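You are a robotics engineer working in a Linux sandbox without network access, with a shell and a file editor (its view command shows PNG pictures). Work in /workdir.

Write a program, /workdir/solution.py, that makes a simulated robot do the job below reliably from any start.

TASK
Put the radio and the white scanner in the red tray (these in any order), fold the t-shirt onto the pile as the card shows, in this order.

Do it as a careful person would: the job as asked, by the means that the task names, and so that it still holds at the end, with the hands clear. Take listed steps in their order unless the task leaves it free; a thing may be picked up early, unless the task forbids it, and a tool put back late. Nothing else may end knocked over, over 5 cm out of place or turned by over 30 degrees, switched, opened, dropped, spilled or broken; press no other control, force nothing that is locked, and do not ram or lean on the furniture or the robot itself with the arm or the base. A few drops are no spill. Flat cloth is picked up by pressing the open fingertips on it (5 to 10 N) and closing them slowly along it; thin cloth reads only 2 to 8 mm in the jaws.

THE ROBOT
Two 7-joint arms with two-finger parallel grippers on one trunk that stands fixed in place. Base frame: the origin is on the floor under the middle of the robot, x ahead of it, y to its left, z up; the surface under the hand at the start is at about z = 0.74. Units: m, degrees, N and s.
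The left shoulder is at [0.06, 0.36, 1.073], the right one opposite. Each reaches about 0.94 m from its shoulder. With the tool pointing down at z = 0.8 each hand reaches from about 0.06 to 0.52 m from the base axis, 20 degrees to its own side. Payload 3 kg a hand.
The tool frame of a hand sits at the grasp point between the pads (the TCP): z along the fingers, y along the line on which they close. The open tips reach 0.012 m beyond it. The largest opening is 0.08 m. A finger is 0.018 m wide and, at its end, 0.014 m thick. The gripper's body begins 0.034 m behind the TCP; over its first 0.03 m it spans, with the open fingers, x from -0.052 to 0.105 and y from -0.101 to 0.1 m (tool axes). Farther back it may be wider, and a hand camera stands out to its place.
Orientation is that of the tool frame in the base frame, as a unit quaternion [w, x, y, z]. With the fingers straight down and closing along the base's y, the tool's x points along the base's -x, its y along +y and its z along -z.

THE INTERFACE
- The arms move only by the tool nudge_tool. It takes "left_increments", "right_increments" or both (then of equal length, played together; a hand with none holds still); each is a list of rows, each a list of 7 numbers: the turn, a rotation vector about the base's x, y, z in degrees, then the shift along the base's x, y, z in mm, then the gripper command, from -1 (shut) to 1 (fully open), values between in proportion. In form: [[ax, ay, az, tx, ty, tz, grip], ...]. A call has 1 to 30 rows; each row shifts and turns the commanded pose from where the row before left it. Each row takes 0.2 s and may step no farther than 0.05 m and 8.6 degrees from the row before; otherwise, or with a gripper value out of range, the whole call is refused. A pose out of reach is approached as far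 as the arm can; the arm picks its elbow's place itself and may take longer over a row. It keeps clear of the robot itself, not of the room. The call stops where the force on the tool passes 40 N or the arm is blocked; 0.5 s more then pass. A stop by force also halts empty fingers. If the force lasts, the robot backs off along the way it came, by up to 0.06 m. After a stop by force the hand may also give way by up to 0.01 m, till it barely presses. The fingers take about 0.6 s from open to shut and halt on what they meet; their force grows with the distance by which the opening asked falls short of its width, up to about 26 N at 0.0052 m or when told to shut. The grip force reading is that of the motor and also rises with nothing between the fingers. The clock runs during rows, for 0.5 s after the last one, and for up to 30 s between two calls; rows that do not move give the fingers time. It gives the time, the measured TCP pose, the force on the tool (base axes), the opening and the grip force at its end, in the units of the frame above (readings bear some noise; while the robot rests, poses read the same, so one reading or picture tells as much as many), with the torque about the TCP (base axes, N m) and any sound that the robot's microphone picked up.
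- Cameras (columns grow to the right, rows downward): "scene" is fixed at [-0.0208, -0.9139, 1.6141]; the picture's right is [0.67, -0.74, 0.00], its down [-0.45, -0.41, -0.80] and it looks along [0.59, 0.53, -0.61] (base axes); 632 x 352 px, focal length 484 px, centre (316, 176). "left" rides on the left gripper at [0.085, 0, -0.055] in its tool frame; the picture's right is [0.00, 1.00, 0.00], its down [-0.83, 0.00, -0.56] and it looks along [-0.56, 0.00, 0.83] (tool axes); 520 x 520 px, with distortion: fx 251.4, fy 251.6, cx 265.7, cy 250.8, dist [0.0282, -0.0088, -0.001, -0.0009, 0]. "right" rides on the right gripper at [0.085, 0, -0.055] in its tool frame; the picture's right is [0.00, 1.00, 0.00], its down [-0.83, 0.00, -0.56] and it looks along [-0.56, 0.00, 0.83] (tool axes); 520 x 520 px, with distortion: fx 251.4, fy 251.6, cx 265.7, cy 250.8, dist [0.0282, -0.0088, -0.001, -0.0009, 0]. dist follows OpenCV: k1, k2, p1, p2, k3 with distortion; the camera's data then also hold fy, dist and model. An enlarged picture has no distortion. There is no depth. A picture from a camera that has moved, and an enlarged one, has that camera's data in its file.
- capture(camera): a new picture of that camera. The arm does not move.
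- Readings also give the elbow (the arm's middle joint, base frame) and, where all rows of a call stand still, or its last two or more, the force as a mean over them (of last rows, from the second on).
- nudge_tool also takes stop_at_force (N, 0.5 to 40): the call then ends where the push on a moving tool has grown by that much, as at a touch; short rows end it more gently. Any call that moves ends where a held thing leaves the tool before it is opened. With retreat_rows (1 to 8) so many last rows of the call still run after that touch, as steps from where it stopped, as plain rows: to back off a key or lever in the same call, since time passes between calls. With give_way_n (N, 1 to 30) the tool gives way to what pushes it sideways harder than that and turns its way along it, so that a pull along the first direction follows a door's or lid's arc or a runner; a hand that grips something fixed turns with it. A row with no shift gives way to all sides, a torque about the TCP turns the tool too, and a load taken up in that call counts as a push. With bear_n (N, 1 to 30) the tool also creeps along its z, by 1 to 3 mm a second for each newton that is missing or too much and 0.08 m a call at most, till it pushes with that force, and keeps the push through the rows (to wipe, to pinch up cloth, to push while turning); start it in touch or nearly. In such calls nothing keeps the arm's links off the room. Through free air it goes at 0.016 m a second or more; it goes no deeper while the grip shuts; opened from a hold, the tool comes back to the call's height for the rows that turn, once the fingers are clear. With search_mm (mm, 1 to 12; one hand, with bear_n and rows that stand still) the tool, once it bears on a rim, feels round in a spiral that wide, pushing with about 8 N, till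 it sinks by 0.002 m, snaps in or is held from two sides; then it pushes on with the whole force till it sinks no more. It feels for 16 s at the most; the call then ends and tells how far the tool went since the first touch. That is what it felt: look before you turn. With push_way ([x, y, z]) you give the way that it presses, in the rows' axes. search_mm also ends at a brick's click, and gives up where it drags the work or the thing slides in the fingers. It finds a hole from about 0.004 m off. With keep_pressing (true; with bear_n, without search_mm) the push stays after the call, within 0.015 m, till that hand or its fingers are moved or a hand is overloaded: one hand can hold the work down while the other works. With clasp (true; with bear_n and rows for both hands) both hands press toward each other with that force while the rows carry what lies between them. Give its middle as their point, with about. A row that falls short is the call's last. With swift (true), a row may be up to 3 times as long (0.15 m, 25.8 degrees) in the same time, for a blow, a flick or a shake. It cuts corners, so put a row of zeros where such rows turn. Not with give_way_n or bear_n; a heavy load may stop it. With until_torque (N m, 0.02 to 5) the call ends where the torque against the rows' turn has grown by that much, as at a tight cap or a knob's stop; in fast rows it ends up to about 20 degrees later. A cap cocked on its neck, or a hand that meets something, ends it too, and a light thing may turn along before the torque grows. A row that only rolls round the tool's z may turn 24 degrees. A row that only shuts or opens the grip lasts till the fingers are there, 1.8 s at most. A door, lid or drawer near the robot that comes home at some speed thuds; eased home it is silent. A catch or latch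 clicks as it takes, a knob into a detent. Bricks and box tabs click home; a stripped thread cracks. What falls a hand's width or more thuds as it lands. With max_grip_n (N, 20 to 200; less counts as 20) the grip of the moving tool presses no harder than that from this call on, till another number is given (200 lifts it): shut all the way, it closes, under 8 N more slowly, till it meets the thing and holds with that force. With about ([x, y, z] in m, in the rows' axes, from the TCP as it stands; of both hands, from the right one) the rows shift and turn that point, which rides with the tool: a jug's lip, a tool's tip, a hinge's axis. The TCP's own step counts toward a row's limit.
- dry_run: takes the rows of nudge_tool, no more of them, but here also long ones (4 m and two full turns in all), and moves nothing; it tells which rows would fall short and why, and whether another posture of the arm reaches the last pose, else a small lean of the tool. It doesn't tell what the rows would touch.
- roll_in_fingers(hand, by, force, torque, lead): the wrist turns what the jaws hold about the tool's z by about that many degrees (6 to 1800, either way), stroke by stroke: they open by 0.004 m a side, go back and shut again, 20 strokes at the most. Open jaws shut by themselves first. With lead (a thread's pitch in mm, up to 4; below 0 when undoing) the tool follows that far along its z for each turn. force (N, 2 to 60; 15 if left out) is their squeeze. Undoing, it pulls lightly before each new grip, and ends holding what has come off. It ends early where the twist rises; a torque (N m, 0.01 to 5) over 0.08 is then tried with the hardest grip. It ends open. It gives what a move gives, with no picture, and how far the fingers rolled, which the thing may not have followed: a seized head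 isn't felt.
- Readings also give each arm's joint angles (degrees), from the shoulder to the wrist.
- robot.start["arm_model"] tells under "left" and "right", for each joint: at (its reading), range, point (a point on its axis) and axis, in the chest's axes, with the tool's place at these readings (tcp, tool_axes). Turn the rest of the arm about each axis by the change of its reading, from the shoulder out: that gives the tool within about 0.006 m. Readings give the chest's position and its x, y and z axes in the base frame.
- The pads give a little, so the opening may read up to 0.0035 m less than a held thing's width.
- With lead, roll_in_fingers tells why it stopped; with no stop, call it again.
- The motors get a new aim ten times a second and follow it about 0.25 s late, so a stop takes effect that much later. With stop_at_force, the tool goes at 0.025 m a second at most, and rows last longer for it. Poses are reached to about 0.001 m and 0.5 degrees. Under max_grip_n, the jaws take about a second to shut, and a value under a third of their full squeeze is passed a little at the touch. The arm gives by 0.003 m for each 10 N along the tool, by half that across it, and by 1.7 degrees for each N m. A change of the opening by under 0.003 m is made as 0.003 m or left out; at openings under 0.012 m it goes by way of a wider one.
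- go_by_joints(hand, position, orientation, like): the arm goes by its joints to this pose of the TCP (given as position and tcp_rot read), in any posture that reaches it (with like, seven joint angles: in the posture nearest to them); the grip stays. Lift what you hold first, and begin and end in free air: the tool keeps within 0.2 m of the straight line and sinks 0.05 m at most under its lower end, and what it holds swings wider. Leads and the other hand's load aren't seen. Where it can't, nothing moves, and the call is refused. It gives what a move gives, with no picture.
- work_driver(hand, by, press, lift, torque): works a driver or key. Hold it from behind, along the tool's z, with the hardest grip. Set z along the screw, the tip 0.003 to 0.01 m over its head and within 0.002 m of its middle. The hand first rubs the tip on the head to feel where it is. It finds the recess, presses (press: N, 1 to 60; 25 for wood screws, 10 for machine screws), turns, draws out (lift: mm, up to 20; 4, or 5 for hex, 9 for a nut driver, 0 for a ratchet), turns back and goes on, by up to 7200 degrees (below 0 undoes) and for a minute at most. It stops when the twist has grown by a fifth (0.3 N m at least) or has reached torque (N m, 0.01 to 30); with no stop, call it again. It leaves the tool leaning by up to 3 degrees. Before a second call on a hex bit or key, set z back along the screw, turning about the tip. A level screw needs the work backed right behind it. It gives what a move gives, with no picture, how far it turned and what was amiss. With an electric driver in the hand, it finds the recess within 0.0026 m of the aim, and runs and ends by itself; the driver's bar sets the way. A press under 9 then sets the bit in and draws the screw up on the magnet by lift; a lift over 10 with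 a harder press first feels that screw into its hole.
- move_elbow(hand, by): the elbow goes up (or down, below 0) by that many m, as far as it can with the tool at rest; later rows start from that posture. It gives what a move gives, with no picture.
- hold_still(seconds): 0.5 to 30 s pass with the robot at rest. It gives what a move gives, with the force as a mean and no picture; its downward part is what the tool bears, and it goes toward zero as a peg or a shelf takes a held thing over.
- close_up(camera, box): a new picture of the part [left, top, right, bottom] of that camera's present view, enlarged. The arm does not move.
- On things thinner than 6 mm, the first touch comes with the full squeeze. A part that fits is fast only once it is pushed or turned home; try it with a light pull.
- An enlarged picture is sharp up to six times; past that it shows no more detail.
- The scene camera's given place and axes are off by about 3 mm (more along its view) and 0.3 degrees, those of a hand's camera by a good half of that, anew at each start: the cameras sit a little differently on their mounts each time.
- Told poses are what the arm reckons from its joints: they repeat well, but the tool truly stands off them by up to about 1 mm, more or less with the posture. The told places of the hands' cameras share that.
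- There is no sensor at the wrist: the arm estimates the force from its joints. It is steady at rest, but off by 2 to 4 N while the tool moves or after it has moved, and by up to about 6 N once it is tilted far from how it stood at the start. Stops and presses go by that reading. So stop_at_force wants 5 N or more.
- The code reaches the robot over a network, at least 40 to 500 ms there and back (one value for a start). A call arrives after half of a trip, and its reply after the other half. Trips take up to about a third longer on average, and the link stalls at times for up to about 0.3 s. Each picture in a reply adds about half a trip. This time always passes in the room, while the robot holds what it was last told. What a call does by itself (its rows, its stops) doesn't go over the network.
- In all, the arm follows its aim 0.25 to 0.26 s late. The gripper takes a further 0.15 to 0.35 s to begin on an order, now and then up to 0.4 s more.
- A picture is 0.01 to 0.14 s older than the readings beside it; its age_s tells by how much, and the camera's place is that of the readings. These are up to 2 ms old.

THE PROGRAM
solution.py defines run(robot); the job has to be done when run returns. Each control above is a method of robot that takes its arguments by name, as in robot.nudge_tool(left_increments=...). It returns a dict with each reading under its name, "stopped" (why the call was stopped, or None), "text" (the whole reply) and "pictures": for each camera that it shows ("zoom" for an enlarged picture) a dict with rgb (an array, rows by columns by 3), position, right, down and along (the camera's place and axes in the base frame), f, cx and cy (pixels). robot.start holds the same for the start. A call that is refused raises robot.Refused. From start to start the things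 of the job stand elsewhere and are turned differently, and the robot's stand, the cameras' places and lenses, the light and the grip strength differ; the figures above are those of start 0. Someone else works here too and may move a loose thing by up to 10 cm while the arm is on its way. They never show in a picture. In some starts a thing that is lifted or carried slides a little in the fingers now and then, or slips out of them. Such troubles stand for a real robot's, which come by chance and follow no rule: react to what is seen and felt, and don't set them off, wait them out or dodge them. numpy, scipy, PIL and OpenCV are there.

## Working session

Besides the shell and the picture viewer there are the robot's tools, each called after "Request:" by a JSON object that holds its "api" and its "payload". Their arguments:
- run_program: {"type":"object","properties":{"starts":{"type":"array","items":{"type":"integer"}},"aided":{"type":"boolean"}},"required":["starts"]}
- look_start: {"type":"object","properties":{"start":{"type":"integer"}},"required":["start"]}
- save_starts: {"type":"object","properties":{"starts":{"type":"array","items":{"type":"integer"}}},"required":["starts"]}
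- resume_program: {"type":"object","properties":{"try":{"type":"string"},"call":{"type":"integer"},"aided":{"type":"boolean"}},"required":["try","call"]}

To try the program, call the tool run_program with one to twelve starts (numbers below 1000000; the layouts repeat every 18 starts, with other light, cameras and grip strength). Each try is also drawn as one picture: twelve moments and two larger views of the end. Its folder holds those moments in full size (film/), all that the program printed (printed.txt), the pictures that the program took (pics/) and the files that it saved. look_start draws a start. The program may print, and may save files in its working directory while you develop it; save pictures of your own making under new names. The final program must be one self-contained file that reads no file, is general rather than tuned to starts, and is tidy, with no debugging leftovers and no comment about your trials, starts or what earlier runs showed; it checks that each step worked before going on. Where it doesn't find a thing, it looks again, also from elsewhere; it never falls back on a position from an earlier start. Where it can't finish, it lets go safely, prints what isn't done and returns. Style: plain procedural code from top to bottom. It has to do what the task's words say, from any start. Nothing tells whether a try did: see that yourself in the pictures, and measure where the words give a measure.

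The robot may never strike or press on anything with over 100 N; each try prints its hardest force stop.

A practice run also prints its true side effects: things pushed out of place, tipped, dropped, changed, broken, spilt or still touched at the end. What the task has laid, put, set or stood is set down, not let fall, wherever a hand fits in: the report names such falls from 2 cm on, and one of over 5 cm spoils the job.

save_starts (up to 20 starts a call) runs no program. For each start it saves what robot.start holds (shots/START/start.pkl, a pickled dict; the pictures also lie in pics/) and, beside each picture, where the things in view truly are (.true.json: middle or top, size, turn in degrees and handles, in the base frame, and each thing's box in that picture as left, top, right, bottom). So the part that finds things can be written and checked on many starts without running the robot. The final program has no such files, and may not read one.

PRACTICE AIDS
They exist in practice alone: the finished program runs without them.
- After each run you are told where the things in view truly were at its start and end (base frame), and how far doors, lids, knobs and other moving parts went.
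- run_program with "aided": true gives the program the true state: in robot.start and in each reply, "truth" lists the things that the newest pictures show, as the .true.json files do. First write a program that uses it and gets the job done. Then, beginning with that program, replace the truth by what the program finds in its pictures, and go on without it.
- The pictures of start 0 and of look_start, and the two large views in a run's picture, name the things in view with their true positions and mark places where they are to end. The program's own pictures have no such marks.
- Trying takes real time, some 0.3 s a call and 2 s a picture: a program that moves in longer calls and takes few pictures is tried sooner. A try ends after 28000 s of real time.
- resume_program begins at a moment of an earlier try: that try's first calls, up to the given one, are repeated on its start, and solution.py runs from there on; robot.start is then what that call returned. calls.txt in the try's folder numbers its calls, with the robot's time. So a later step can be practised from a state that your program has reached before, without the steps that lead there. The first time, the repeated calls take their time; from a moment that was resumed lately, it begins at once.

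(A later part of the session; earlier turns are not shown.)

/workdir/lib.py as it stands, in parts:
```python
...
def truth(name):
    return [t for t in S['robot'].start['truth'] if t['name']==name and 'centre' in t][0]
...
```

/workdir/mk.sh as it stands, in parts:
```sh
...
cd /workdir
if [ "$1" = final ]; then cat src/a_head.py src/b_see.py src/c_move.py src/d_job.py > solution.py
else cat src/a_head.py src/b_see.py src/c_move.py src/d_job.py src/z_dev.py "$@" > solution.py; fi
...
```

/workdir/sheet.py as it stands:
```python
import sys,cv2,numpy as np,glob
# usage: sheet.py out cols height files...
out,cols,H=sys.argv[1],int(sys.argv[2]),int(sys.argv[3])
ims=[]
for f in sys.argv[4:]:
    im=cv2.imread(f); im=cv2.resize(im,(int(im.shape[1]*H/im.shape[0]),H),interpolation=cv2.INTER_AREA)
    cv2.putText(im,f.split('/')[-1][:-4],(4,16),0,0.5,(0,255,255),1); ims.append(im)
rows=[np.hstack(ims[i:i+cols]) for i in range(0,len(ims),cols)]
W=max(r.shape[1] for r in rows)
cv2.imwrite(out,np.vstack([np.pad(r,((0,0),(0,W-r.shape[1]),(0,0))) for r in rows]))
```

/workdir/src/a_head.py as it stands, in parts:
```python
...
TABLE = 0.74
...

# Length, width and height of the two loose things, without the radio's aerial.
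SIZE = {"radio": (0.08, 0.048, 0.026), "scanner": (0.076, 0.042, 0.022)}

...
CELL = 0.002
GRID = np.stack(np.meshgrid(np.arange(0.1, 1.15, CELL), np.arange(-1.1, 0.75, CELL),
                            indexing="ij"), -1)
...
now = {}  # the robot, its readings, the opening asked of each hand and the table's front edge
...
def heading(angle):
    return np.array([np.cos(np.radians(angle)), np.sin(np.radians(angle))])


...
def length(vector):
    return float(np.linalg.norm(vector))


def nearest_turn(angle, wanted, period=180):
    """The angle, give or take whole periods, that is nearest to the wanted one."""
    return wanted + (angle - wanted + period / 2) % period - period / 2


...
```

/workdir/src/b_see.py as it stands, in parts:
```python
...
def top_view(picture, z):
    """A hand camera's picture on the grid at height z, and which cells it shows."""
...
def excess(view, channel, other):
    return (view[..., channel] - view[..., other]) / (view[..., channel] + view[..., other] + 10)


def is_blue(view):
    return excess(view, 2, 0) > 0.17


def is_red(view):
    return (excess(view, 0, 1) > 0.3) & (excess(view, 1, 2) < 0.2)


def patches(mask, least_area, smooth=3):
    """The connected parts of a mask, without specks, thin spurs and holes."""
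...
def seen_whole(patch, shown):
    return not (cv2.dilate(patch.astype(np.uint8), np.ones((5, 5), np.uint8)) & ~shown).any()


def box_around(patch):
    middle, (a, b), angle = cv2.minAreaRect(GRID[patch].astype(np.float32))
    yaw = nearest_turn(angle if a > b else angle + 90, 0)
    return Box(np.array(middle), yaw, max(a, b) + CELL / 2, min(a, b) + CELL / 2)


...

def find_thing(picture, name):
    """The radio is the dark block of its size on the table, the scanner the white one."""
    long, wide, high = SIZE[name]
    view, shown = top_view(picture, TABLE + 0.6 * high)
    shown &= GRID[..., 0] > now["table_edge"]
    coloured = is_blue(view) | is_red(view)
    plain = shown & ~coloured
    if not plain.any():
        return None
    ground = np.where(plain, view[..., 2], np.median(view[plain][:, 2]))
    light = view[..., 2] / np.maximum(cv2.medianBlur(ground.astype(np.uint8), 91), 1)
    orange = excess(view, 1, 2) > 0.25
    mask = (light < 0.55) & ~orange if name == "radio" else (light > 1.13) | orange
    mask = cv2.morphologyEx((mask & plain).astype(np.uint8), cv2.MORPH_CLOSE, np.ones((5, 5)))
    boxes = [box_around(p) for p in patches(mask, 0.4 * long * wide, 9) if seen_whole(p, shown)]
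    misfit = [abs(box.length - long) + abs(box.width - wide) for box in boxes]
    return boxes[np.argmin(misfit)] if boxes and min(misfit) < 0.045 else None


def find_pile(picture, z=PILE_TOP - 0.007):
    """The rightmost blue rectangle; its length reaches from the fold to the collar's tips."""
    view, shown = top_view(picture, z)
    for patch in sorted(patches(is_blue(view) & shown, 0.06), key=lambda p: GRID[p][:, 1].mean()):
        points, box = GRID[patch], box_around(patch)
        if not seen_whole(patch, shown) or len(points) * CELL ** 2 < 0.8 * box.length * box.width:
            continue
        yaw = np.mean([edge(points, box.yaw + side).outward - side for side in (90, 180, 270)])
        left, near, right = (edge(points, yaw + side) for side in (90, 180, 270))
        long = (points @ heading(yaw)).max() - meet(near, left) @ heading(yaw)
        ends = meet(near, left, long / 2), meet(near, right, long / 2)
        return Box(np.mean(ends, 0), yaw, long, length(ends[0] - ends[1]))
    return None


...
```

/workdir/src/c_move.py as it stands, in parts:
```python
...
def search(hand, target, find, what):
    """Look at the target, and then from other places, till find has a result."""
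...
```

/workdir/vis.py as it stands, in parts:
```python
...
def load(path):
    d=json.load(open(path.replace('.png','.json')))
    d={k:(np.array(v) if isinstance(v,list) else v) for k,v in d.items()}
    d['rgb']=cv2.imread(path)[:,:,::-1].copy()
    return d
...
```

Request:
{"api": "run_program", "payload": {"starts": [234,235,236,237,238,240,243,244,245,247,248,250], "aided": true}}

```text
start 234: the program ran to its end; ended at 59 s after 33 calls; force stops 0; side effects: none; picture: runs/017_start234/film.png
truly, at the start (base frame, m): radio middle [0.536, 0.11, 0.753], turned 100.0 degrees; red tray top [0.52, 0.37, 0.744], turned -90.0 degrees; white scanner middle [0.646, 0.198, 0.751], turned 91.0 degrees; blue t-shirt middle [0.598, -0.207, 0.762], its own corners (two of the hem, then the upper outer ends) [[0.565, -0.283, 0.743], [0.381, -0.166, 0.742], [0.73, 0.066, 0.748], [0.513, -0.348, 0.741]], the middle of its top edge [0.802, -0.24, 0.742], 37% lying open; red tray middle [0.52, 0.37, 0.755], turned -90.0 degrees
truly, at the end (base frame, m): radio middle [0.577, 0.375, 0.757], turned 90.0 degrees; red tray top [0.52, 0.37, 0.744], turned -90.0 degrees; white scanner middle [0.462, 0.373, 0.755], turned 91.0 degrees; blue t-shirt middle [0.598, -0.207, 0.762], its own corners (two of the hem, then the upper outer ends) [[0.565, -0.283, 0.743], [0.381, -0.166, 0.742], [0.73, 0.066, 0.748], [0.513, -0.348, 0.741]], the middle of its top edge [0.802, -0.24, 0.742], 37% lying open; red tray middle [0.52, 0.37, 0.755], turned -90.0 degrees

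start 235: the program ran to its end; ended at 54 s after 33 calls; force stops 0; side effects: none; picture: runs/017_start235/film.png
truly, at the start (base frame, m): radio middle [0.487, 0.168, 0.753], turned -1.0 degrees; red tray top [0.52, 0.37, 0.744], turned -90.0 degrees; white scanner middle [0.767, 0.15, 0.751], turned 19.0 degrees; blue t-shirt middle [0.506, -0.213, 0.762], its own corners (two of the hem, then the upper outer ends) [[0.475, -0.29, 0.743], [0.289, -0.177, 0.742], [0.633, 0.062, 0.748], [0.424, -0.356, 0.741]], the middle of its top edge [0.712, -0.243, 0.742], 37% lying open; red tray middle [0.52, 0.37, 0.755], turned -90.0 degrees
truly, at the end (base frame, m): radio middle [0.463, 0.358, 0.757], turned -90.0 degrees; red tray top [0.52, 0.37, 0.744], turned -90.0 degrees; white scanner middle [0.577, 0.369, 0.755], turned -91.0 degrees; blue t-shirt middle [0.506, -0.213, 0.762], its own corners (two of the hem, then the upper outer ends) [[0.475, -0.29, 0.743], [0.289, -0.177, 0.742], [0.633, 0.062, 0.748], [0.424, -0.356, 0.741]], the middle of its top edge [0.712, -0.243, 0.742], 37% lying open; red tray middle [0.52, 0.37, 0.755], turned -90.0 degrees

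start 236: the program ran to its end; ended at 63 s after 33 calls; force stops 0; side effects: none; picture: runs/017_start236/film.png
truly, at the start (base frame, m): radio middle [0.3, 0.021, 0.753], turned -95.0 degrees; red tray top [0.47, 0.22, 0.744], turned -90.0 degrees; white scanner middle [0.396, -0.018, 0.751], turned -47.0 degrees; blue t-shirt middle [0.565, -0.345, 0.762], its own corners (two of the hem, then the upper outer ends) [[0.54, -0.424, 0.743], [0.345, -0.327, 0.742], [0.668, -0.06, 0.748], [0.495, -0.494, 0.741]], the middle of its top edge [0.772, -0.357, 0.742], 37% lying open; red tray middle [0.47, 0.22, 0.755], turned -90.0 degrees
truly, at the end (base frame, m): radio middle [0.414, 0.205, 0.757], turned -90.0 degrees; red tray top [0.47, 0.22, 0.744], turned -90.0 degrees; white scanner middle [0.528, 0.222, 0.755], turned -91.0 degrees; blue t-shirt middle [0.565, -0.345, 0.762], its own corners (two of the hem, then the upper outer ends) [[0.54, -0.424, 0.743], [0.345, -0.327, 0.742], [0.668, -0.06, 0.748], [0.495, -0.494, 0.741]], the middle of its top edge [0.772, -0.357, 0.742], 37% lying open

start 237: the program ran to its end; ended at 58 s after 41 calls; force stops 0; side effects: none; picture: runs/017_start237/film.png
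truly, at the start (base frame, m): radio middle [0.556, -0.043, 0.753], turned -142.0 degrees; red tray top [0.67, 0.27, 0.744], turned -90.0 degrees; white scanner middle [0.706, 0.06, 0.751], turned -19.0 degrees; blue t-shirt middle [0.7, -0.306, 0.762], its own corners (two of the hem, then the upper outer ends) [[0.667, -0.382, 0.743], [0.484, -0.265, 0.742], [0.834, -0.034, 0.748], [0.615, -0.447, 0.741]], the middle of its top edge [0.905, -0.34, 0.742], 37% lying open; red tray middle [0.67, 0.27, 0.755], turned -90.0 degrees
truly, at the end (base frame, m): radio middle [0.614, 0.258, 0.757], turned -89.0 degrees; red tray top [0.67, 0.27, 0.744], turned -90.0 degrees; white scanner middle [0.728, 0.269, 0.755], turned -90.0 degrees; blue t-shirt middle [0.7, -0.306, 0.762], its own corners (two of the hem, then the upper outer ends) [[0.667, -0.382, 0.743], [0.484, -0.265, 0.742], [0.834, -0.034, 0.748], [0.615, -0.447, 0.741]], the middle of its top edge [0.905, -0.34, 0.742], 37% lying open

start 238: the program ran to its end; ended at 114 s after 69 calls; force stops 0; side effects: none; picture: runs/017_start238/film.png
truly, at the start (base frame, m): radio middle [0.388, 0.159, 0.753], turned 179.0 degrees; red tray top [0.47, 0.42, 0.744], turned -90.0 degrees; white scanner middle [0.627, 0.248, 0.751], turned -118.0 degrees; blue t-shirt middle [0.581, -0.14, 0.762], its own corners (two of the hem, then the upper outer ends) [[0.558, -0.22, 0.743], [0.36, -0.129, 0.742], [0.675, 0.148, 0.748], [0.516, -0.291, 0.741]], the middle of its top edge [0.788, -0.146, 0.742], 37% lying open; red tray middle [0.47, 0.42, 0.755], turned -90.0 degrees
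truly, at the end (base frame, m): radio middle [0.413, 0.428, 0.757], turned 90.0 degrees; red tray top [0.47, 0.42, 0.744], turned -90.0 degrees; white scanner middle [0.526, 0.422, 0.755], turned -91.0 degrees; blue t-shirt middle [0.581, -0.14, 0.761], its own corners (two of the hem, then the upper outer ends) [[0.558, -0.22, 0.743], [0.36, -0.129, 0.742], [0.675, 0.148, 0.748], [0.516, -0.291, 0.741]], the middle of its top edge [0.788, -0.146, 0.742], 37% lying open; folded blue t-shirt middle [0.428, -0.507, 0.769], turned -89.0 degrees; folded blue t-shirt middle [0.446, -0.502, 0.749], turned -91.0 degrees
Not done: the scanner in the tray, the t-shirt folded on its pile (the scanner does not get into the tray).

start 240: the program ran to its end; ended at 56 s after 33 calls; force stops 0; side effects: none; picture: runs/017_start240/film.png
truly, at the start (base frame, m): radio middle [0.431, 0.11, 0.753], turned 81.0 degrees; red tray top [0.47, 0.37, 0.744], turned -90.0 degrees; white scanner middle [0.606, 0.231, 0.751], turned 73.0 degrees; blue t-shirt middle [0.487, -0.194, 0.762], its own corners (two of the hem, then the upper outer ends) [[0.457, -0.272, 0.743], [0.268, -0.163, 0.742], [0.608, 0.084, 0.748], [0.408, -0.339, 0.741]], the middle of its top edge [0.693, -0.219, 0.742], 37% lying open; red tray middle [0.47, 0.37, 0.755], turned -90.0 degrees
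truly, at the end (base frame, m): radio middle [0.413, 0.372, 0.757], turned 90.0 degrees; red tray top [0.47, 0.37, 0.744], turned -90.0 degrees; white scanner middle [0.526, 0.371, 0.755], turned 89.0 degrees; blue t-shirt middle [0.487, -0.194, 0.762], its own corners (two of the hem, then the upper outer ends) [[0.457, -0.272, 0.743], [0.268, -0.163, 0.742], [0.608, 0.084, 0.748], [0.408, -0.339, 0.741]], the middle of its top edge [0.693, -0.219, 0.742], 37% lying open; red tray middle [0.47, 0.37, 0.755], turned -90.0 degrees

start 243: the program ran to its end; ended at 58 s after 39 calls; force stops 0; side effects: none; picture: runs/017_start243/film.png
truly, at the start (base frame, m): radio middle [0.328, 0.083, 0.753], turned 75.0 degrees; red tray top [0.47, 0.37, 0.744], turned -90.0 degrees; white scanner middle [0.434, 0.077, 0.751], turned 115.0 degrees; blue t-shirt middle [0.489, -0.215, 0.762], its own corners (two of the hem, then the upper outer ends) [[0.457, -0.292, 0.743], [0.272, -0.177, 0.742], [0.618, 0.06, 0.748], [0.406, -0.357, 0.741]], the middle of its top edge [0.694, -0.246, 0.742], 37% lying open; red tray middle [0.47, 0.37, 0.755], turned -90.0 degrees
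truly, at the end (base frame, m): radio middle [0.414, 0.373, 0.757], turned 90.0 degrees; red tray top [0.47, 0.37, 0.744], turned -90.0 degrees; white scanner middle [0.528, 0.371, 0.755], turned 90.0 degrees; blue t-shirt middle [0.489, -0.215, 0.762], its own corners (two of the hem, then the upper outer ends) [[0.457, -0.292, 0.743], [0.272, -0.177, 0.742], [0.618, 0.06, 0.748], [0.406, -0.357, 0.741]], the middle of its top edge [0.694, -0.246, 0.742], 37% lying open; red tray middle [0.47, 0.37, 0.755], turned -90.0 degrees

start 244: the program ran to its end; ended at 65 s after 43 calls; force stops 0; side effects: none; picture: runs/017_start244/film.png
truly, at the start (base frame, m): radio middle [0.434, 0.099, 0.753], turned -116.0 degrees; red tray top [0.52, 0.37, 0.744], turned -90.0 degrees; white scanner middle [0.591, 0.206, 0.751], turned 76.0 degrees; blue t-shirt middle [0.547, -0.195, 0.762], its own corners (two of the hem, then the upper outer ends) [[0.516, -0.272, 0.743], [0.329, -0.161, 0.742], [0.671, 0.082, 0.748], [0.466, -0.339, 0.741]], the middle of its top edge [0.752, -0.222, 0.742], 37% lying open; red tray middle [0.52, 0.37, 0.755], turned -90.0 degrees; folded blue t-shirt middle [0.52, -0.539, 0.769], turned -96.0 degrees; folded blue t-shirt middle [0.536, -0.541, 0.749], turned -99.0 degrees
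truly, at the end (base frame, m): radio middle [0.462, 0.355, 0.757], turned -90.0 degrees; red tray top [0.52, 0.37, 0.744], turned -90.0 degrees; white scanner middle [0.576, 0.371, 0.755], turned 89.0 degrees; blue t-shirt middle [0.547, -0.195, 0.762], its own corners (two of the hem, then the upper outer ends) [[0.516, -0.272, 0.743], [0.329, -0.161, 0.742], [0.671, 0.082, 0.748], [0.466, -0.339, 0.741]], the middle of its top edge [0.752, -0.222, 0.742], 37% lying open; red tray middle [0.52, 0.37, 0.755], turned -90.0 degrees

start 245: the program ran to its end; ended at 46 s after 33 calls; force stops 0; side effects: none; picture: runs/017_start245/film.png
truly, at the start (base frame, m): radio middle [0.303, 0.048, 0.753], turned 151.0 degrees; red tray top [0.47, 0.22, 0.744], turned -90.0 degrees; white scanner middle [0.507, -0.018, 0.751], turned 122.0 degrees; blue t-shirt middle [0.497, -0.335, 0.762], its own corners (two of the hem, then the upper outer ends) [[0.467, -0.412, 0.743], [0.279, -0.302, 0.742], [0.619, -0.057, 0.748], [0.417, -0.479, 0.741]], the middle of its top edge [0.703, -0.361, 0.742], 37% lying open; red tray middle [0.47, 0.22, 0.755], turned -90.0 degrees
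truly, at the end (base frame, m): radio middle [0.412, 0.226, 0.757], turned 90.0 degrees; red tray top [0.47, 0.22, 0.744], turned -90.0 degrees; white scanner middle [0.526, 0.222, 0.755], turned 90.0 degrees; blue t-shirt middle [0.497, -0.335, 0.762], its own corners (two of the hem, then the upper outer ends) [[0.467, -0.412, 0.743], [0.279, -0.302, 0.742], [0.619, -0.057, 0.748], [0.417, -0.479, 0.741]], the middle of its top edge [0.703, -0.361, 0.742], 37% lying open

start 247: the program ran to its end; ended at 63 s after 33 calls; force stops 0; side effects: none; picture: runs/017_start247/film.png
truly, at the start (base frame, m): radio middle [0.402, 0.133, 0.753], turned -73.0 degrees; red tray top [0.57, 0.37, 0.744], turned -90.0 degrees; white scanner middle [0.737, 0.193, 0.751], turned -39.0 degrees; blue t-shirt middle [0.626, -0.174, 0.762], its own corners (two of the hem, then the upper outer ends) [[0.595, -0.251, 0.743], [0.409, -0.137, 0.742], [0.754, 0.101, 0.748], [0.544, -0.317, 0.741]], the middle of its top edge [0.831, -0.204, 0.742], 37% lying open; red tray middle [0.57, 0.37, 0.755], turned -90.0 degrees
truly, at the end (base frame, m): radio middle [0.511, 0.354, 0.757], turned -90.0 degrees; red tray top [0.57, 0.37, 0.744], turned -90.0 degrees; white scanner middle [0.626, 0.362, 0.755], turned -90.0 degrees; blue t-shirt middle [0.626, -0.174, 0.762], its own corners (two of the hem, then the upper outer ends) [[0.595, -0.251, 0.743], [0.409, -0.137, 0.742], [0.754, 0.101, 0.748], [0.544, -0.317, 0.741]], the middle of its top edge [0.831, -0.204, 0.742], 37% lying open; red tray middle [0.57, 0.37, 0.755], turned -90.0 degrees

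start 248: the program ran to its end; ended at 54 s after 33 calls; force stops 0; side effects: none; picture: runs/017_start248/film.png
truly, at the start (base frame, m): radio middle [0.384, 0.106, 0.753], turned 24.0 degrees; red tray top [0.47, 0.37, 0.744], turned -90.0 degrees; white scanner middle [0.628, 0.19, 0.751], turned 46.0 degrees; blue t-shirt middle [0.527, -0.193, 0.762], its own corners (two of the hem, then the upper outer ends) [[0.492, -0.268, 0.743], [0.312, -0.144, 0.742], [0.671, 0.074, 0.748], [0.437, -0.331, 0.741]], the middle of its top edge [0.731, -0.235, 0.742], 37% lying open; red tray middle [0.47, 0.37, 0.755], turned -90.0 degrees
truly, at the end (base frame, m): radio middle [0.416, 0.363, 0.757], turned -90.0 degrees; red tray top [0.47, 0.37, 0.744], turned -90.0 degrees; white scanner middle [0.53, 0.373, 0.755], turned 91.0 degrees; blue t-shirt middle [0.527, -0.193, 0.762], its own corners (two of the hem, then the upper outer ends) [[0.492, -0.268, 0.743], [0.312, -0.144, 0.742], [0.671, 0.074, 0.748], [0.437, -0.331, 0.741]], the middle of its top edge [0.731, -0.235, 0.742], 37% lying open; red tray middle [0.47, 0.37, 0.755], turned -90.0 degrees

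start 250: the program ran to its end; ended at 53 s after 33 calls; force stops 0; side effects: none; picture: runs/017_start250/film.png
truly, at the start (base frame, m): radio middle [0.327, 0.173, 0.753], turned 33.0 degrees; red tray top [0.47, 0.37, 0.744], turned -90.0 degrees; white scanner middle [0.56, 0.154, 0.751], turned -111.0 degrees; blue t-shirt middle [0.464, -0.185, 0.762], its own corners (two of the hem, then the upper outer ends) [[0.422, -0.257, 0.743], [0.253, -0.119, 0.742], [0.628, 0.07, 0.748], [0.363, -0.315, 0.741]], the middle of its top edge [0.663, -0.243, 0.742], 37% lying open; red tray middle [0.47, 0.37, 0.755], turned -90.0 degrees
truly, at the end (base frame, m): radio middle [0.412, 0.373, 0.757], turned 90.0 degrees; red tray top [0.47, 0.37, 0.744], turned -90.0 degrees; white scanner middle [0.527, 0.373, 0.755], turned -91.0 degrees; blue t-shirt middle [0.464, -0.185, 0.762], its own corners (two of the hem, then the upper outer ends) [[0.422, -0.257, 0.743], [0.253, -0.119, 0.742], [0.628, 0.07, 0.748], [0.363, -0.315, 0.741]], the middle of its top edge [0.663, -0.243, 0.742], 37% lying open; red tray middle [0.47, 0.37, 0.755], turned -90.0 degrees
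```

```bash
cd /workdir && cut -c1-190 runs/017_start238/log.txt | sed -n 1,75p; grep -h find_pile runs/017*/log.txt; grep -H STOP runs/017*/log.txt | cut -c1-250
```

```text
  1 search:373/go:347            t=3/2 r [ 0.5   -0.499  1.15 ] F[-0.2, -1.7, 1.0] o0.0800 
  2 search:373/go:347            t=5/3 l [0.54 0.2  1.28] F[0.2, -0.4, -0.9] o0.0800 
  3 search:373/capture:355       PIC left
      find_table_edge() -> 0.2201
  4 stow:461/go:347              t=7/5 l [0.52 0.2  1.28] F[0.6, 1.5, -0.1] o0.0800 
  5 stow:461/capture:355         PIC left
      find_thing(radio) -> ([0.398, 0.159] 0.0000 0.0810 0.0510)
      find_thing(scanner) -> ([0.6258, 0.2476] 63.4350 0.0752 0.0439)
      find_tray() -> ([0.47, 0.418] 0.0000 0.2410 0.1530)
  6 stow:471/go:347              t=10/8 l [0.398 0.159 0.9  ] F[0.3, 0.0, 0.4] o0.0800 
  7 stow:471/capture:355         PIC left
      find_thing(radio) -> ([0.397, 0.16] 0.0000 0.0870 0.0530)
  8 stow:471/pick_up:452         t=12/10 l [0.397 0.16  0.796] F[0.9, -1.0, -0.1] o0.0720 
  9 stow:471/pick_up:453         t=14/11 l [0.397 0.16  0.756] F[1.3, -1.2, 0.6] o0.0720 
 10 stow:471/pick_up:454         t=16/13 l [0.397 0.16  0.757] F[0.9, -1.3, 0.3] o0.0478 
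 11 stow:471                     t=19/17 l [0.413 0.417 0.8  ] F[1.4, -1.3, -1.0] o0.0478 
 12 stow:473                     t=22/19 l [0.413 0.419 0.761] F[0.4, -1.4, 1.3] o0.0478 
 13 stow:476                     t=23/20 l [0.413 0.419 0.761] F[1.1, -1.3, 0.3] o0.0617 
 14 stow:477                     t=24/21 l [0.413 0.418 0.92 ] F[0.3, 0.0, 0.4] o0.0800 
 15 stow:461/go:347              t=28/24 l [0.52 0.2  1.28] F[-0.4, 0.4, 0.3] o0.0800 
 16 stow:461/capture:355         PIC left
      find_thing(radio) -> ([0.411, 0.421] -90.0000 0.0830 0.0470)
      find_thing(scanner) -> ([0.6252, 0.2474] 63.4345 0.0761 0.0430)
      find_tray() -> ([0.47, 0.418] 0.0000 0.2410 0.1530)
 17 stow:461/go:347              t=30/25 l [0.52 0.2  1.28] F[-0.2, 0.4, 0.5] o0.0800 
 18 stow:461/capture:355         PIC left
      find_thing(radio) -> ([0.411, 0.42] -90.0000 0.0810 0.0470)
      find_thing(scanner) -> ([0.6252, 0.2474] 63.4350 0.0761 0.0430)
      find_tray() -> ([0.469, 0.418] 0.0000 0.2390 0.1530)
 19 stow:471/go:347              t=33/28 l [0.625 0.248 0.9  ] F[0.2, 0.0, 1.2] o0.0800 
 20 stow:471/capture:355         PIC left
      find_thing(scanner) -> ([0.6226, 0.2442] 63.4350 0.0734 0.0412)
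 21 stow:471/pick_up:452         t=35/30 l [0.622 0.243 0.796] F[0.2, -0.3, 0.9] o0.0660 
 22 stow:471/pick_up:453         t=37/31 l [0.623 0.245 0.757] F[0.6, -0.1, 1.5] o0.0660 
 23 stow:471/pick_up:454         t=39/32 l [0.623 0.244 0.757] F[0.7, 0.3, 1.1] o0.0415 
 24 stow:471                     t=41/34 l [0.526 0.419 0.8  ] F[0.4, -1.4, -0.4] o0.0415 
 25 stow:473                     t=43/36 l [0.526 0.418 0.761] F[0.7, -1.6, 0.2] o0.0415 
 26 stow:476                     t=45/37 l [0.526 0.418 0.761] F[0.6, -1.6, 0.8] o0.0565 
 27 stow:477                     t=46/38 l [0.525 0.418 0.92 ] F[1.0, -0.2, -0.7] o0.0800 
 28 stow:461/go:347              t=50/40 l [0.52 0.2  1.28] F[-0.6, -1.3, 0.3] o0.0800 
 29 stow:461/capture:355         PIC left
      find_thing(radio) -> ([0.412, 0.42] -90.0000 0.0810 0.0490)
      find_thing(scanner) -> ([0.6116, -0.3155] 57.2648 0.0802 0.0404)
      find_tray() -> ([0.47, 0.418] 0.0000 0.2410 0.1530)
   REFUSED stow:471/go:347 go_by_joints it found no way there; nothing moved
 30 stow:471/go:351              t=55/44 l [ 0.593 -0.218  0.971] F[1.9, -0.4, 0.5] o0.0800 
   SHORT left : row 14 (row 14: the arm is stretched; short by 0.041 m and 8.0 degrees) [40.2, 68.5, 27.4, 26.0, -25.2, 91.5, -48.0] [-19.7, -17.6, 2.0, 125.9, 0.4, 71.6, -18.0]
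 31 stow:471/capture:355         PIC left
      find_thing(scanner) -> None
 32 stow:476                     t=57/46 l [ 0.593 -0.218  0.971] F[1.9, -0.5, 0.5] o0.0560 
 33 stow:477                     t=59/52 l [ 0.593 -0.218  0.92 ] F[1.0, -1.5, 0.3] o0.0800 
 34 stow:461/go:347              t=62/58 l [0.52 0.2  1.28] F[-0.1, -0.1, 1.8] o0.0800 
 35 stow:461/capture:355         PIC left
      find_thing(radio) -> ([0.412, 0.42] -90.0000 0.0810 0.0490)
      find_thing(scanner) -> ([0.6112, -0.3149] 54.4623 0.0805 0.0412)
      find_tray() -> ([0.469, 0.418] 0.0000 0.2390 0.1530)
   REFUSED stow:471/go:347 go_by_joints it found no way there; nothing moved
 36 stow:471/go:351              t=66/62 l [ 0.593 -0.217  0.97 ] F[0.8, -0.2, -1.1] o0.0800 
   SHORT left : row 14 (row 14: the arm is stretched; short by 0.042 m and 8.0 degrees) [43.7, 63.4, 11.0, 33.3, -10.2, 87.3, -52.5] [-19.6, -17.5, 2.0, 125.9, 0.4, 71.6, -18.0]
 37 stow:471/capture:355         PIC left
      find_thing(scanner) -> None
 38 stow:476                     t=68/64 l [ 0.593 -0.217  0.97 ] F[0.9, -0.2, -1.0] o0.0560 
 39 stow:477                     t=70/70 l [ 0.593 -0.217  0.92 ] F[1.9, 0.8, 0.0] o0.0800 
 40 stow:461/go:347              t=73/76 l [0.52 0.2  1.28] F[-0.7, -0.9, 1.0] o0.0800 
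 41 stow:461/capture:355         PIC left
      find_thing(radio) -> ([0.411, 0.42] -90.0000 0.0810 0.0470)
      find_thing(scanner) -> ([0.6128, -0.3156] 60.2552 0.0779 0.0412)
      find_tray() -> ([0.469, 0.418] 0.0000 0.2390 0.1530)
   REFUSED stow:471/go:347 go_by_joints it found no way there; nothing moved
 42 stow:471/go:351              t=78/80 l [ 0.595 -0.218  0.97 ] F[1.9, -1.3, -0.3] o0.0800 
   SHORT left : row 14 (row 14: the arm is stretched; short by 0.041 m and 8.0 degrees) [42.9, 66.5, 15.6, 28.0, -14.5, 89.7, -47.2] [-19.6, -17.5, 1.9, 125.9, 0.4, 71.6, -18.0]
 43 stow:471/capture:355         PIC left
      find_thing(scanner) -> None
 44 stow:476                     t=80/81 l [ 0.595 -0.218  0.97 ] F[1.7, -1.3, -0.1] o0.0560 
 45 stow:477                     t=82/88 l [ 0.594 -0.217  0.92 ] F[-0.8, 0.3, 1.3] o0.0800 
      find_pile() -> ([0.4907, -0.6272] -0.6584 0.3540 0.2754)
      find_pile() -> ([0.5121, -0.5548] 4.8401 0.3492 0.2729)
      find_pile() -> ([0.4382, -0.7406] 0.5539 0.3528 0.2776)
      find_pile() -> ([0.6582, -0.6746] 6.5117 0.3501 0.2772)
      find_pile() -> ([0.4381, -0.5675] -2.3514 0.3503 0.2713)
      find_pile() -> ([0.444, -0.6201] 7.1848 0.3539 0.2753)
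      find_pile() -> ([0.5207, -0.5369] -6.2392 0.3518 0.2737)
      find_pile() -> ([0.4425, -0.7659] 5.2939 0.3559 0.2797)
      find_pile() -> ([0.5587, -0.583] -10.2170 0.3536 0.2752)
      find_pile() -> ([0.4517, -0.5337] -0.4227 0.3565 0.2785)
      find_pile() -> ([0.4588, -0.631] -2.9132 0.3516 0.2739)
runs/017_start237/log.txt: 22 stow:471/pick_up:453         t=30/26 l [0.707 0.057 0.775] F[-1.3, 1.0, -0.4] o0.0657 STOP stopped in row 1 (left hand): the force on the tool changed by as much as was asked; the commanded pose now lies on the row's lin
runs/017_start244/log.txt: 24 stow:471                     t=36/36 l [0.583 0.289 0.8  ] F[0.0, -0.1, -0.6] o0.0038 STOP stopped in row 4 (left hand): the held thing left the tool; the commanded pose is now the measured one
runs/017_start247/log.txt: 25 stow:473                     t=47/45 l [0.626 0.369 0.775] F[0.1, 0.7, -1.3] o0.0410 STOP stopped in row 1 (left hand): the force on the tool changed by as much as was asked; the commanded pose now lies on the row's line
runs/017_start248/log.txt: 12 stow:473                     t=19/19 l [0.416 0.368 0.761] F[-1.1, 0.7, 0.2] o0.0479 STOP stopped in row 1 (left hand): the force on the tool changed by as much as was asked; the commanded pose now lies on the row's line
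runs/017_start248/log.txt: 25 stow:473                     t=43/38 l [0.53  0.368 0.762] F[-0.2, -0.6, -0.8] o0.0416 STOP stopped in row 1 (left hand): the force on the tool changed by as much as was asked; the commanded pose now lies on the row's li
runs/017_start250/log.txt: 12 stow:473                     t=20/22 l [0.412 0.369 0.762] F[0.5, -0.6, -0.6] o0.0478 STOP stopped in row 1 (left hand): the force on the tool changed by as much as was asked; the commanded pose now lies on the row's lin
runs/017_start250/log.txt: 25 stow:473                     t=42/43 l [0.527 0.368 0.761] F[0.1, 0.3, 1.3] o0.0414 STOP stopped in row 1 (left hand): the force on the tool changed by as much as was asked; the commanded pose now lies on the row's line,
```

```bash
cd /workdir && cut -c1-170 runs/017_start237/log.txt | sed -n 22,52p; cut -c1-170 runs/017_start244/log.txt | sed -n 32,56p; python3 sheet.py tmp/o.png 3 520 runs/017_start238/pics/029_left.png runs/017_start237/pics/020_left.png runs/017_start237/pics/018_left.png runs/017_start236/pics/007_left.png runs/017_start247/pics/007_left.png runs/017_start243/pics/007_left.png; ls runs/017_start243/pics
```

```text
      find_thing(radio) -> ([0.614, 0.265] -90.0000 0.0790 0.0490)
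      find_thing(scanner) -> ([0.707, 0.054] -18.4350 0.0775 0.0408)
      find_tray() -> ([0.67, 0.267] 0.0000 0.2370 0.1470)
 17 stow:461/go:347              t=24/21 l [0.624 0.223 1.28 ] F[-0.3, 0.2, -0.1] o0.0796 
 18 stow:461/capture:355         PIC left
      find_thing(radio) -> ([0.614, 0.265] -90.0000 0.0790 0.0490)
      find_thing(scanner) -> ([0.7073, 0.0541] -19.2900 0.0773 0.0405)
      find_tray() -> ([0.671, 0.267] 0.0000 0.2390 0.1470)
 19 stow:471/go:347              t=27/23 l [0.708 0.054 0.9  ] F[-1.6, 0.2, -0.1] o0.0796 
 20 stow:471/capture:355         PIC left
      find_thing(scanner) -> ([0.7074, 0.0562] -18.4349 0.0782 0.0415)
 21 stow:471/pick_up:452         t=28/25 l [0.707 0.057 0.796] F[0.1, -1.5, 0.0] o0.0657 
 22 stow:471/pick_up:453         t=30/26 l [0.707 0.057 0.775] F[-1.3, 1.0, -0.4] o0.0657 STOP stopped in row 1 (left hand): the force on the tool changed by as much as w
 23 stow:476                     t=31/27 l [0.707 0.057 0.774] F[-0.4, -0.5, -0.5] o0.0559 
 24 stow:477                     t=33/28 l [0.707 0.057 0.919] F[0.1, -1.2, -0.2] o0.0800 
 25 stow:461/go:347              t=34/29 l [0.623 0.224 1.28 ] F[-0.6, -0.9, -0.3] o0.0800 
 26 stow:461/capture:355         PIC left
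      find_thing(radio) -> ([0.614, 0.265] -90.0000 0.0790 0.0490)
      find_thing(scanner) -> ([0.768, 0.0989] -17.1027 0.0783 0.0413)
      find_tray() -> ([0.671, 0.267] 0.0000 0.2390 0.1470)
 27 stow:471/go:347              t=36/31 l [0.768 0.098 0.9  ] F[-0.7, -0.5, -0.2] o0.0800 
 28 stow:471/capture:355         PIC left
      find_thing(scanner) -> ([0.7687, 0.1007] -16.6992 0.0794 0.0418)
 29 stow:471/pick_up:452         t=38/32 l [0.769 0.102 0.794] F[-1.0, -0.4, 0.5] o0.0659 
 30 stow:471/pick_up:453         t=40/34 l [0.769 0.101 0.757] F[-0.9, -0.9, -0.2] o0.0659 
 31 stow:471/pick_up:454         t=42/35 l [0.768 0.1   0.757] F[0.7, -0.2, -0.6] o0.0414 
 32 stow:471                     t=45/38 l [0.729 0.267 0.8  ] F[-0.3, -0.6, -1.1] o0.0414 
 33 stow:473                     t=47/39 l [0.728 0.268 0.762] F[0.6, -0.4, 1.0] o0.0414 
 34 stow:476                     t=48/40 l [0.728 0.267 0.761] F[-0.5, 0.2, 0.7] o0.0564 
 35 stow:477                     t=50/41 l [0.728 0.268 0.92 ] F[-1.6, -1.4, -0.3] o0.0800 
 36 stow:461/go:347              t=52/43 l [0.623 0.224 1.28 ] F[-0.5, -0.4, -1.0] o0.0800 
      find_thing(scanner) -> ([0.5904, 0.2036] 75.9638 0.0742 0.0408)
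 21 stow:471/pick_up:452         t=31/33 l [0.59  0.204 0.795] F[0.1, -0.3, 0.4] o0.0659 
 22 stow:471/pick_up:453         t=33/34 l [0.591 0.203 0.757] F[1.1, -1.6, 0.7] o0.0659 
 23 stow:471/pick_up:454         t=35/35 l [0.591 0.203 0.757] F[1.0, -1.7, 0.9] o0.0413 
 24 stow:471                     t=36/36 l [0.583 0.289 0.8  ] F[0.0, -0.1, -0.6] o0.0038 STOP stopped in row 4 (left hand): the held thing left the tool; the commanded p
 25 stow:476                     t=37/37 l [0.584 0.29  0.8  ] F[0.3, 0.1, -0.2] o0.0559 
 26 stow:477                     t=39/38 l [0.583 0.289 0.92 ] F[0.0, 0.0, -1.0] o0.0799 
 27 stow:461/go:347              t=42/41 l [0.571 0.2   1.279] F[1.1, -0.4, -0.1] o0.0799 
 28 stow:461/capture:355         PIC left
      find_thing(radio) -> ([0.462, 0.366] -90.0000 0.0810 0.0490)
      find_thing(scanner) -> ([0.5905, 0.2035] 79.2158 0.0747 0.0424)
      find_tray() -> ([0.52, 0.369] 0.0000 0.2370 0.1510)
 29 stow:471/go:347              t=44/43 l [0.591 0.204 0.9  ] F[0.4, -0.5, 0.5] o0.0799 
 30 stow:471/capture:355         PIC left
      find_thing(scanner) -> ([0.5907, 0.2027] 77.9052 0.0742 0.0410)
 31 stow:471/pick_up:452         t=46/45 l [0.59  0.202 0.794] F[-1.3, 1.5, 1.1] o0.0659 
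 32 stow:471/pick_up:453         t=48/47 l [0.591 0.203 0.757] F[-1.3, 1.1, 0.8] o0.0659 
 33 stow:471/pick_up:454         t=50/48 l [0.591 0.203 0.757] F[-1.5, 0.3, 0.4] o0.0413 
 34 stow:471                     t=51/50 l [0.577 0.368 0.8  ] F[0.1, -1.4, 0.5] o0.0413 
 35 stow:473                     t=53/53 l [0.577 0.369 0.761] F[-0.6, -0.4, 1.9] o0.0413 
 36 stow:476                     t=54/53 l [0.577 0.369 0.76 ] F[-0.3, 0.7, -0.1] o0.0564 
 37 stow:477                     t=56/54 l [0.577 0.369 0.921] F[-0.4, -0.5, 0.4] o0.0799 
 38 stow:461/go:347              t=59/56 l [0.571 0.2   1.279] F[0.4, -0.2, 0.5] o0.0799 
 39 stow:461/capture:355         PIC left
      find_thing(radio) -> ([0.462, 0.366] -90.0000 0.0850 0.0490)
000_left.json
000_left.png
000_right.json
000_right.png
000_scene.json
000_scene.png
003_left.json
003_left.png
006_left.json
006_left.png
008_left.json
008_left.png
020_left.json
020_left.png
022_left.json
022_left.png
024_left.json
024_left.png
036_left.json
036_left.png
038_left.json
038_left.png
043_left.json
043_left.png
047_right.json
047_right.png
048_scene.json
048_scene.png[ WARN:0@0.009] global loadsave.cpp:275 findDecoder imread_('runs/017_start238/pics/029_left.png'): can't open/read file: check file path/integrity
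Traceback (most recent call last):
  File "/workdir/sheet.py", line 6, in <module>
    im=cv2.imread(f); im=cv2.resize(im,(int(im.shape[1]*H/im.shape[0]),H),interpolation=cv2.INTER_AREA)
                                            ^^^^^^^^
AttributeError: 'NoneType' object has no attribute 'shape'
```

View /workdir/tmp/o.png

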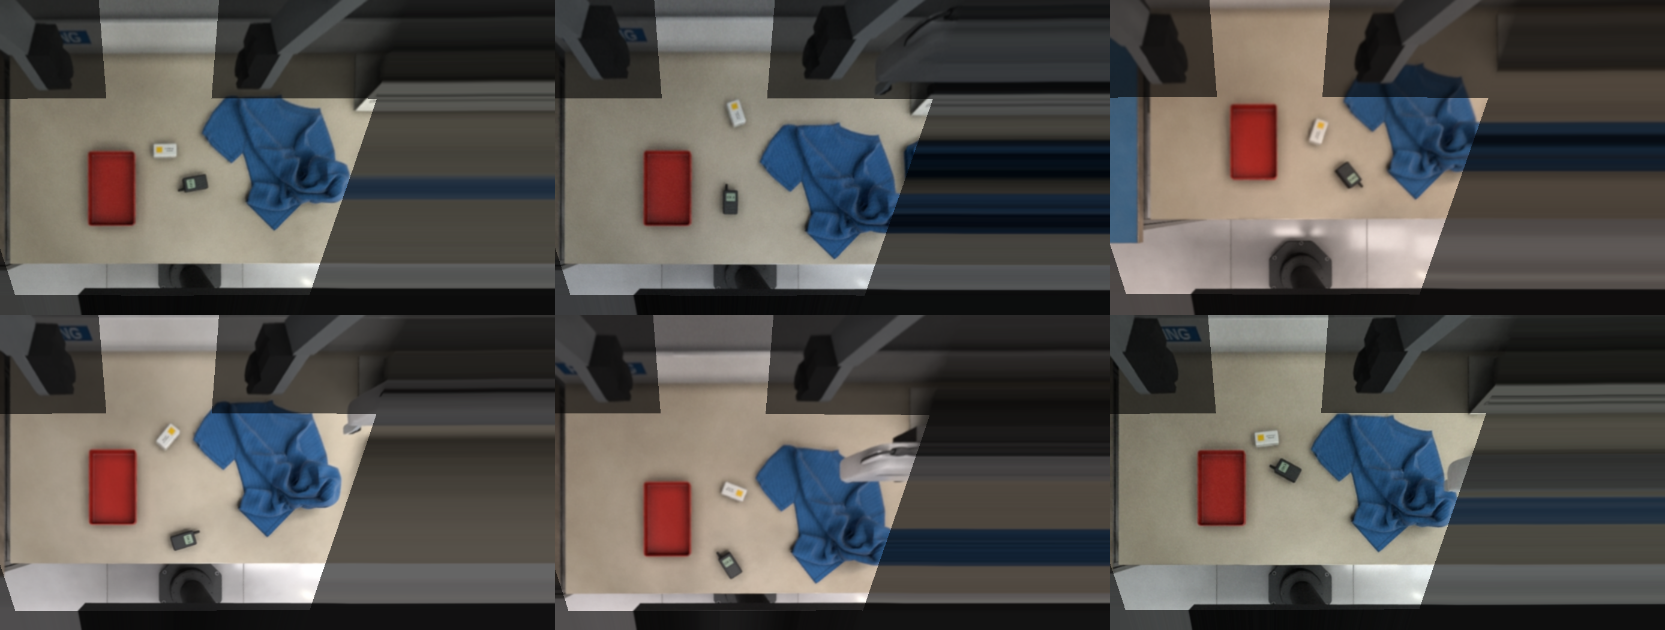

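```bash
cd /workdir && p(){ ls runs/017_start$1/pics/*_left.png | sed -n ${2}p; }; python3 sheet.py tmp/o.png 3 520 $(p 238 8) $(p 237 7) $(p 237 4) $(p 236 4) $(p 247 4) $(p 243 4)
```

```text
(no output)
```

View /workdir/tmp/o.png

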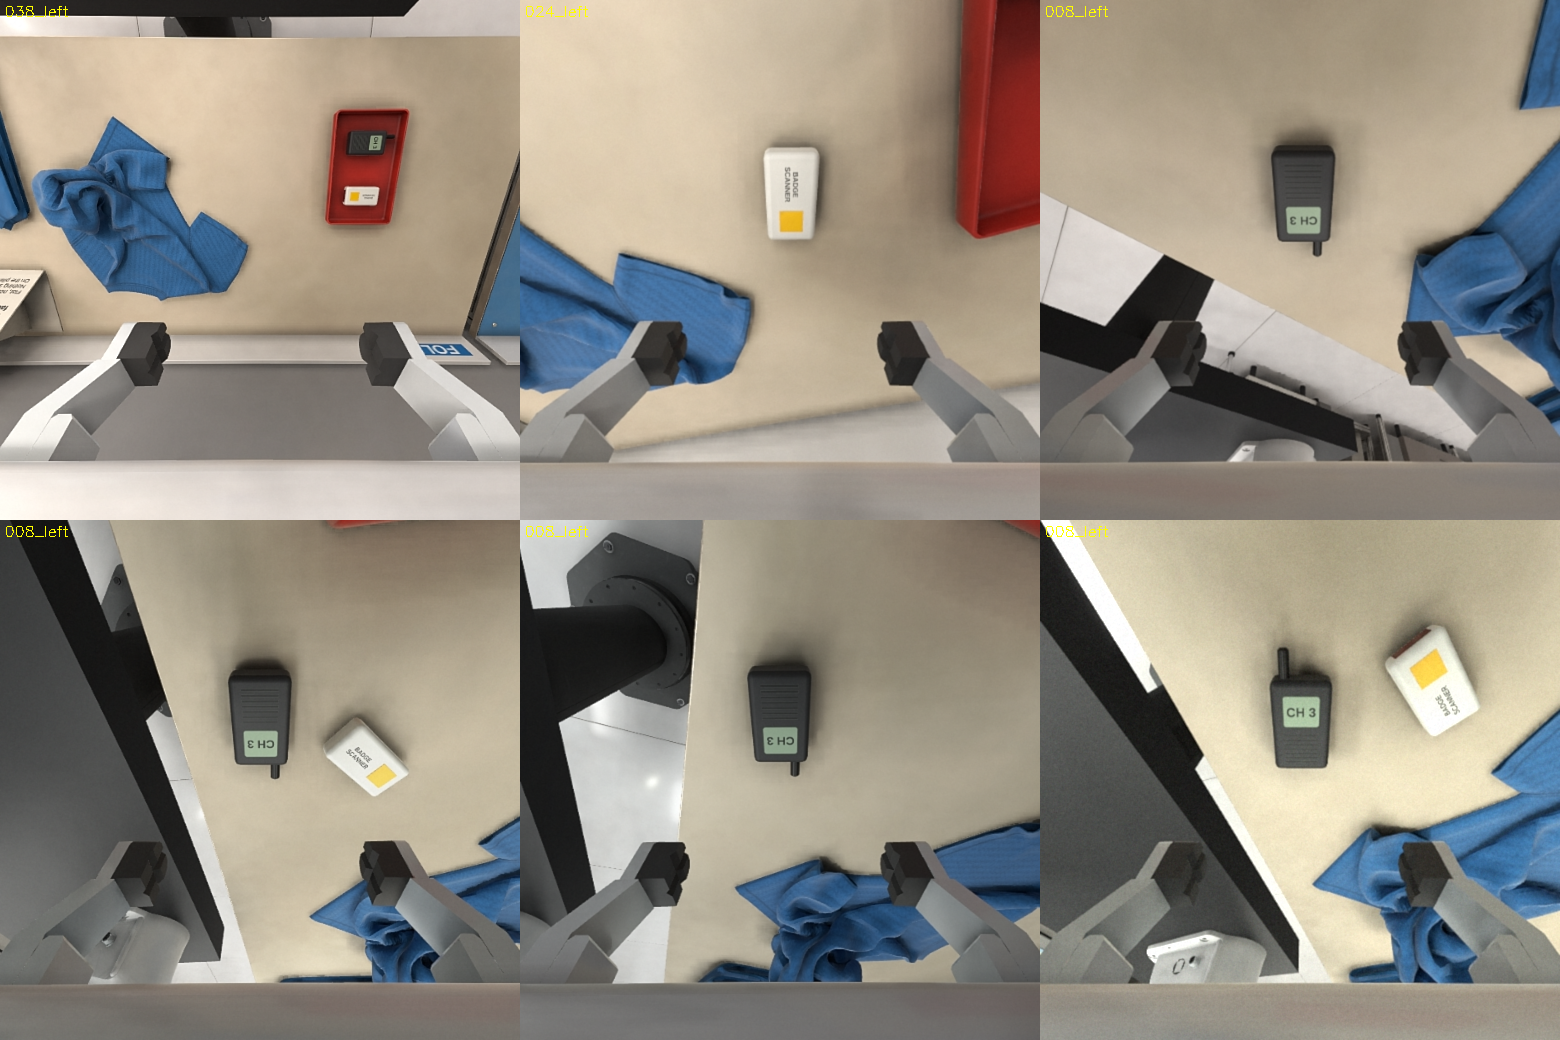

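```bash
cd /workdir && python3 - <<'E'
s=open('src/b_see.py').read()
old=s[s.index('def find_thing'):s.index('def find_pile')]
new='''def find_thing(picture, name):
    """The radio is the dark block of its size on the table, the scanner the white one."""
    long, wide, high = SIZE[name]
    view, shown = top_view(picture, TABLE + 0.55 * high)
    shown &= GRID[..., 0] > now["table_edge"] + 0.015
    plain = shown & ~is_blue(view) & ~is_red(view)
    total, weight = (cv2.blur(np.float32(v), (151, 151)) for v in (view[..., 2] * plain, plain))
    ground = np.where(plain, view[..., 2], total / np.maximum(weight, 1e-3))
    light = view[..., 2] / np.maximum(cv2.medianBlur(ground.astype(np.uint8), 91), 1)
    yellow = plain & (excess(view, 1, 2) > 0.25)
    green = plain & (excess(view, 1, 0) > 0.025) & (light > 0.4)
    body, label = ((light < 0.5) & ~yellow, green) if name == "radio" else (light > 1.13, yellow)
    mask = cv2.morphologyEx(np.uint8((body | label) & plain), cv2.MORPH_CLOSE, np.ones((3, 3)))
    best, least = None, 0.02
    for patch in patches(mask, 0.4 * long * wide):
        box = box_around(patch)
        misfit = abs(box.length - long) + abs(box.width - wide) - 0.025 * (label[patch].mean() > 0.03)
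        if misfit < least and seen_whole(patch, shown):
            best, least = box, misfit
    return best


'''
open('src/b_see.py','w').write(s.replace(old,new))
s=open('src/a_head.py').read()
s=s.replace('''two loose things, without the radio's aerial.
SIZE = {"radio": (0.08,''','''two loose things.
SIZE = {"radio": (0.099,''')
open('src/a_head.py','w').write(s)
E
cat > tmp/t4.py <<'E'
import sys,glob,json,re; sys.path.insert(0,'.')
from vis import load
exec(open('src/a_head.py').read()+open('src/b_see.py').read())
from multiprocessing import Pool
def one(d):
    out=[]
    log=open(d+'/log.txt').read()
    now['table_edge']=float(re.search(r'find_table_edge\(\) -> (\S+)',log)[1])
    ns=[int(l.split()[0]) for l in log.split('\n') if l.endswith('PIC left')]
    T=[json.loads(l) for l in open(d+'/truth.txt')]
    for n,f in zip(ns,sorted(glob.glob(d+'/pics/*_left.png'))[1:]):
        P=load(f); tt={t['name']:t for m,t in T if m==n and 'centre' in t}
        for a,m in (('radio','radio'),('scanner','white scanner')):
            b=find_thing(P,a); t=tt.get(m); hi=P['position'][2]>1.2
            if t is None:
                if b is not None: out.append((a,hi,'FALSE',f,b))
                continue
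            c=np.array(t['centre'][:2])
            if not hi and length(c-P['position'][:2])>0.1: continue
            if b is None: out.append((a,hi,'MISS',f,c)); continue
            e=b.middle-c; y=t['yaw']
            out.append((a,hi,'ok',f,[e@heading(y)*1000,e@heading(y+90)*1000,nearest_turn(b.yaw-y,0),b.length*1000,b.width*1000]))
    return out
R=sum(Pool(8).map(one,sum([glob.glob(f'runs/{r}_*') for r in sys.argv[1:]],[])),[])
for r in R:
    if r[2]!='ok' or max(abs(r[4][0]),abs(r[4][1]))>(12 if r[1] else 6) or abs(r[4][2])>6: print(*r[:4],np.round(r[4],2) if r[2]!='FALSE' else r[4])
for a in SIZE:
    for hi in (1,0):
        E=np.array([r[4] for r in R if r[:3]==(a,hi,'ok')]); print(a,hi,len(E),E.min(0).round(),E.max(0).round())
E
nproc; python3 tmp/t4.py 017
```

```text
2
radio False MISS runs/017_start236/pics/008_left.png [0.3  0.02]
radio True ok runs/017_start245/pics/005_left.png [-2.71 -6.49 -7.87 94.2  60.6 ]
scanner False MISS runs/017_start237/pics/008_left.png [0.71 0.06]
radio False ok runs/017_start247/pics/008_left.png [ -6.77   1.19   0.88 104.71  50.61]
radio 1 68 [-7. -6. -8. 83. 47.] [  2.   5.   5. 105.  61.]
radio 0 10 [-7. -2. -1. 98. 49.] [  1.   3.   1. 105.  53.]
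scanner 1 68 [-4. -7. -1. 73. 39.] [ 5.  4.  1. 79. 45.]
scanner 0 14 [-6. -3. -1. 73. 41.] [ 6.  3.  1. 80. 42.]
```

```bash
cd /workdir && cat > tmp/t5.py <<'E'
import sys,glob,json,re; sys.path.insert(0,'.')
from vis import load
src=open('src/a_head.py').read()+open('src/b_see.py').read()
src=src.replace("    best, least = None, 0.02\n","    best, least = None, 0.02\n    now['dbg']=(view,mask,shown,light)\n")
exec(src)
ims=[]
for f,name,xe,c in (('runs/017_start236/pics/008_left.png','radio',0.22,(0.3,0.02)),('runs/017_start245/pics/005_left.png','radio',0.22,(0.3,0.05)),('runs/017_start247/pics/008_left.png','radio',0.32,(0.4,0.13))):
    now['table_edge']=xe; print(find_thing(load(f),name)); v,m,s,l=now['dbg']
    i,j=int((c[0]-0.1)/CELL),int((c[1]+1.1)/CELL); sl=np.s_[i-70:i+70,j-70:j+70]
    ims.append(np.hstack([(v*np.where(s,1,0.5)[...,None])[sl],np.dstack([m[sl]*255]*3),np.dstack([np.clip(l[sl]*150,0,255)]*3)]))
cv2.imwrite('tmp/o.png',cv2.resize(np.vstack(ims).astype(np.uint8)[...,::-1],None,fx=2,fy=2))
E
python3 tmp/t5.py
```

```text
None
Box(middle=array([0.30731884, 0.05258811]), yaw=-32.27565002441406, length=0.09569475597143173, width=0.05858224427700043)
Box(middle=array([0.40115362, 0.13982373]), yaw=-72.12129592895508, length=0.10470553284883499, width=0.050611639231443406)
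```

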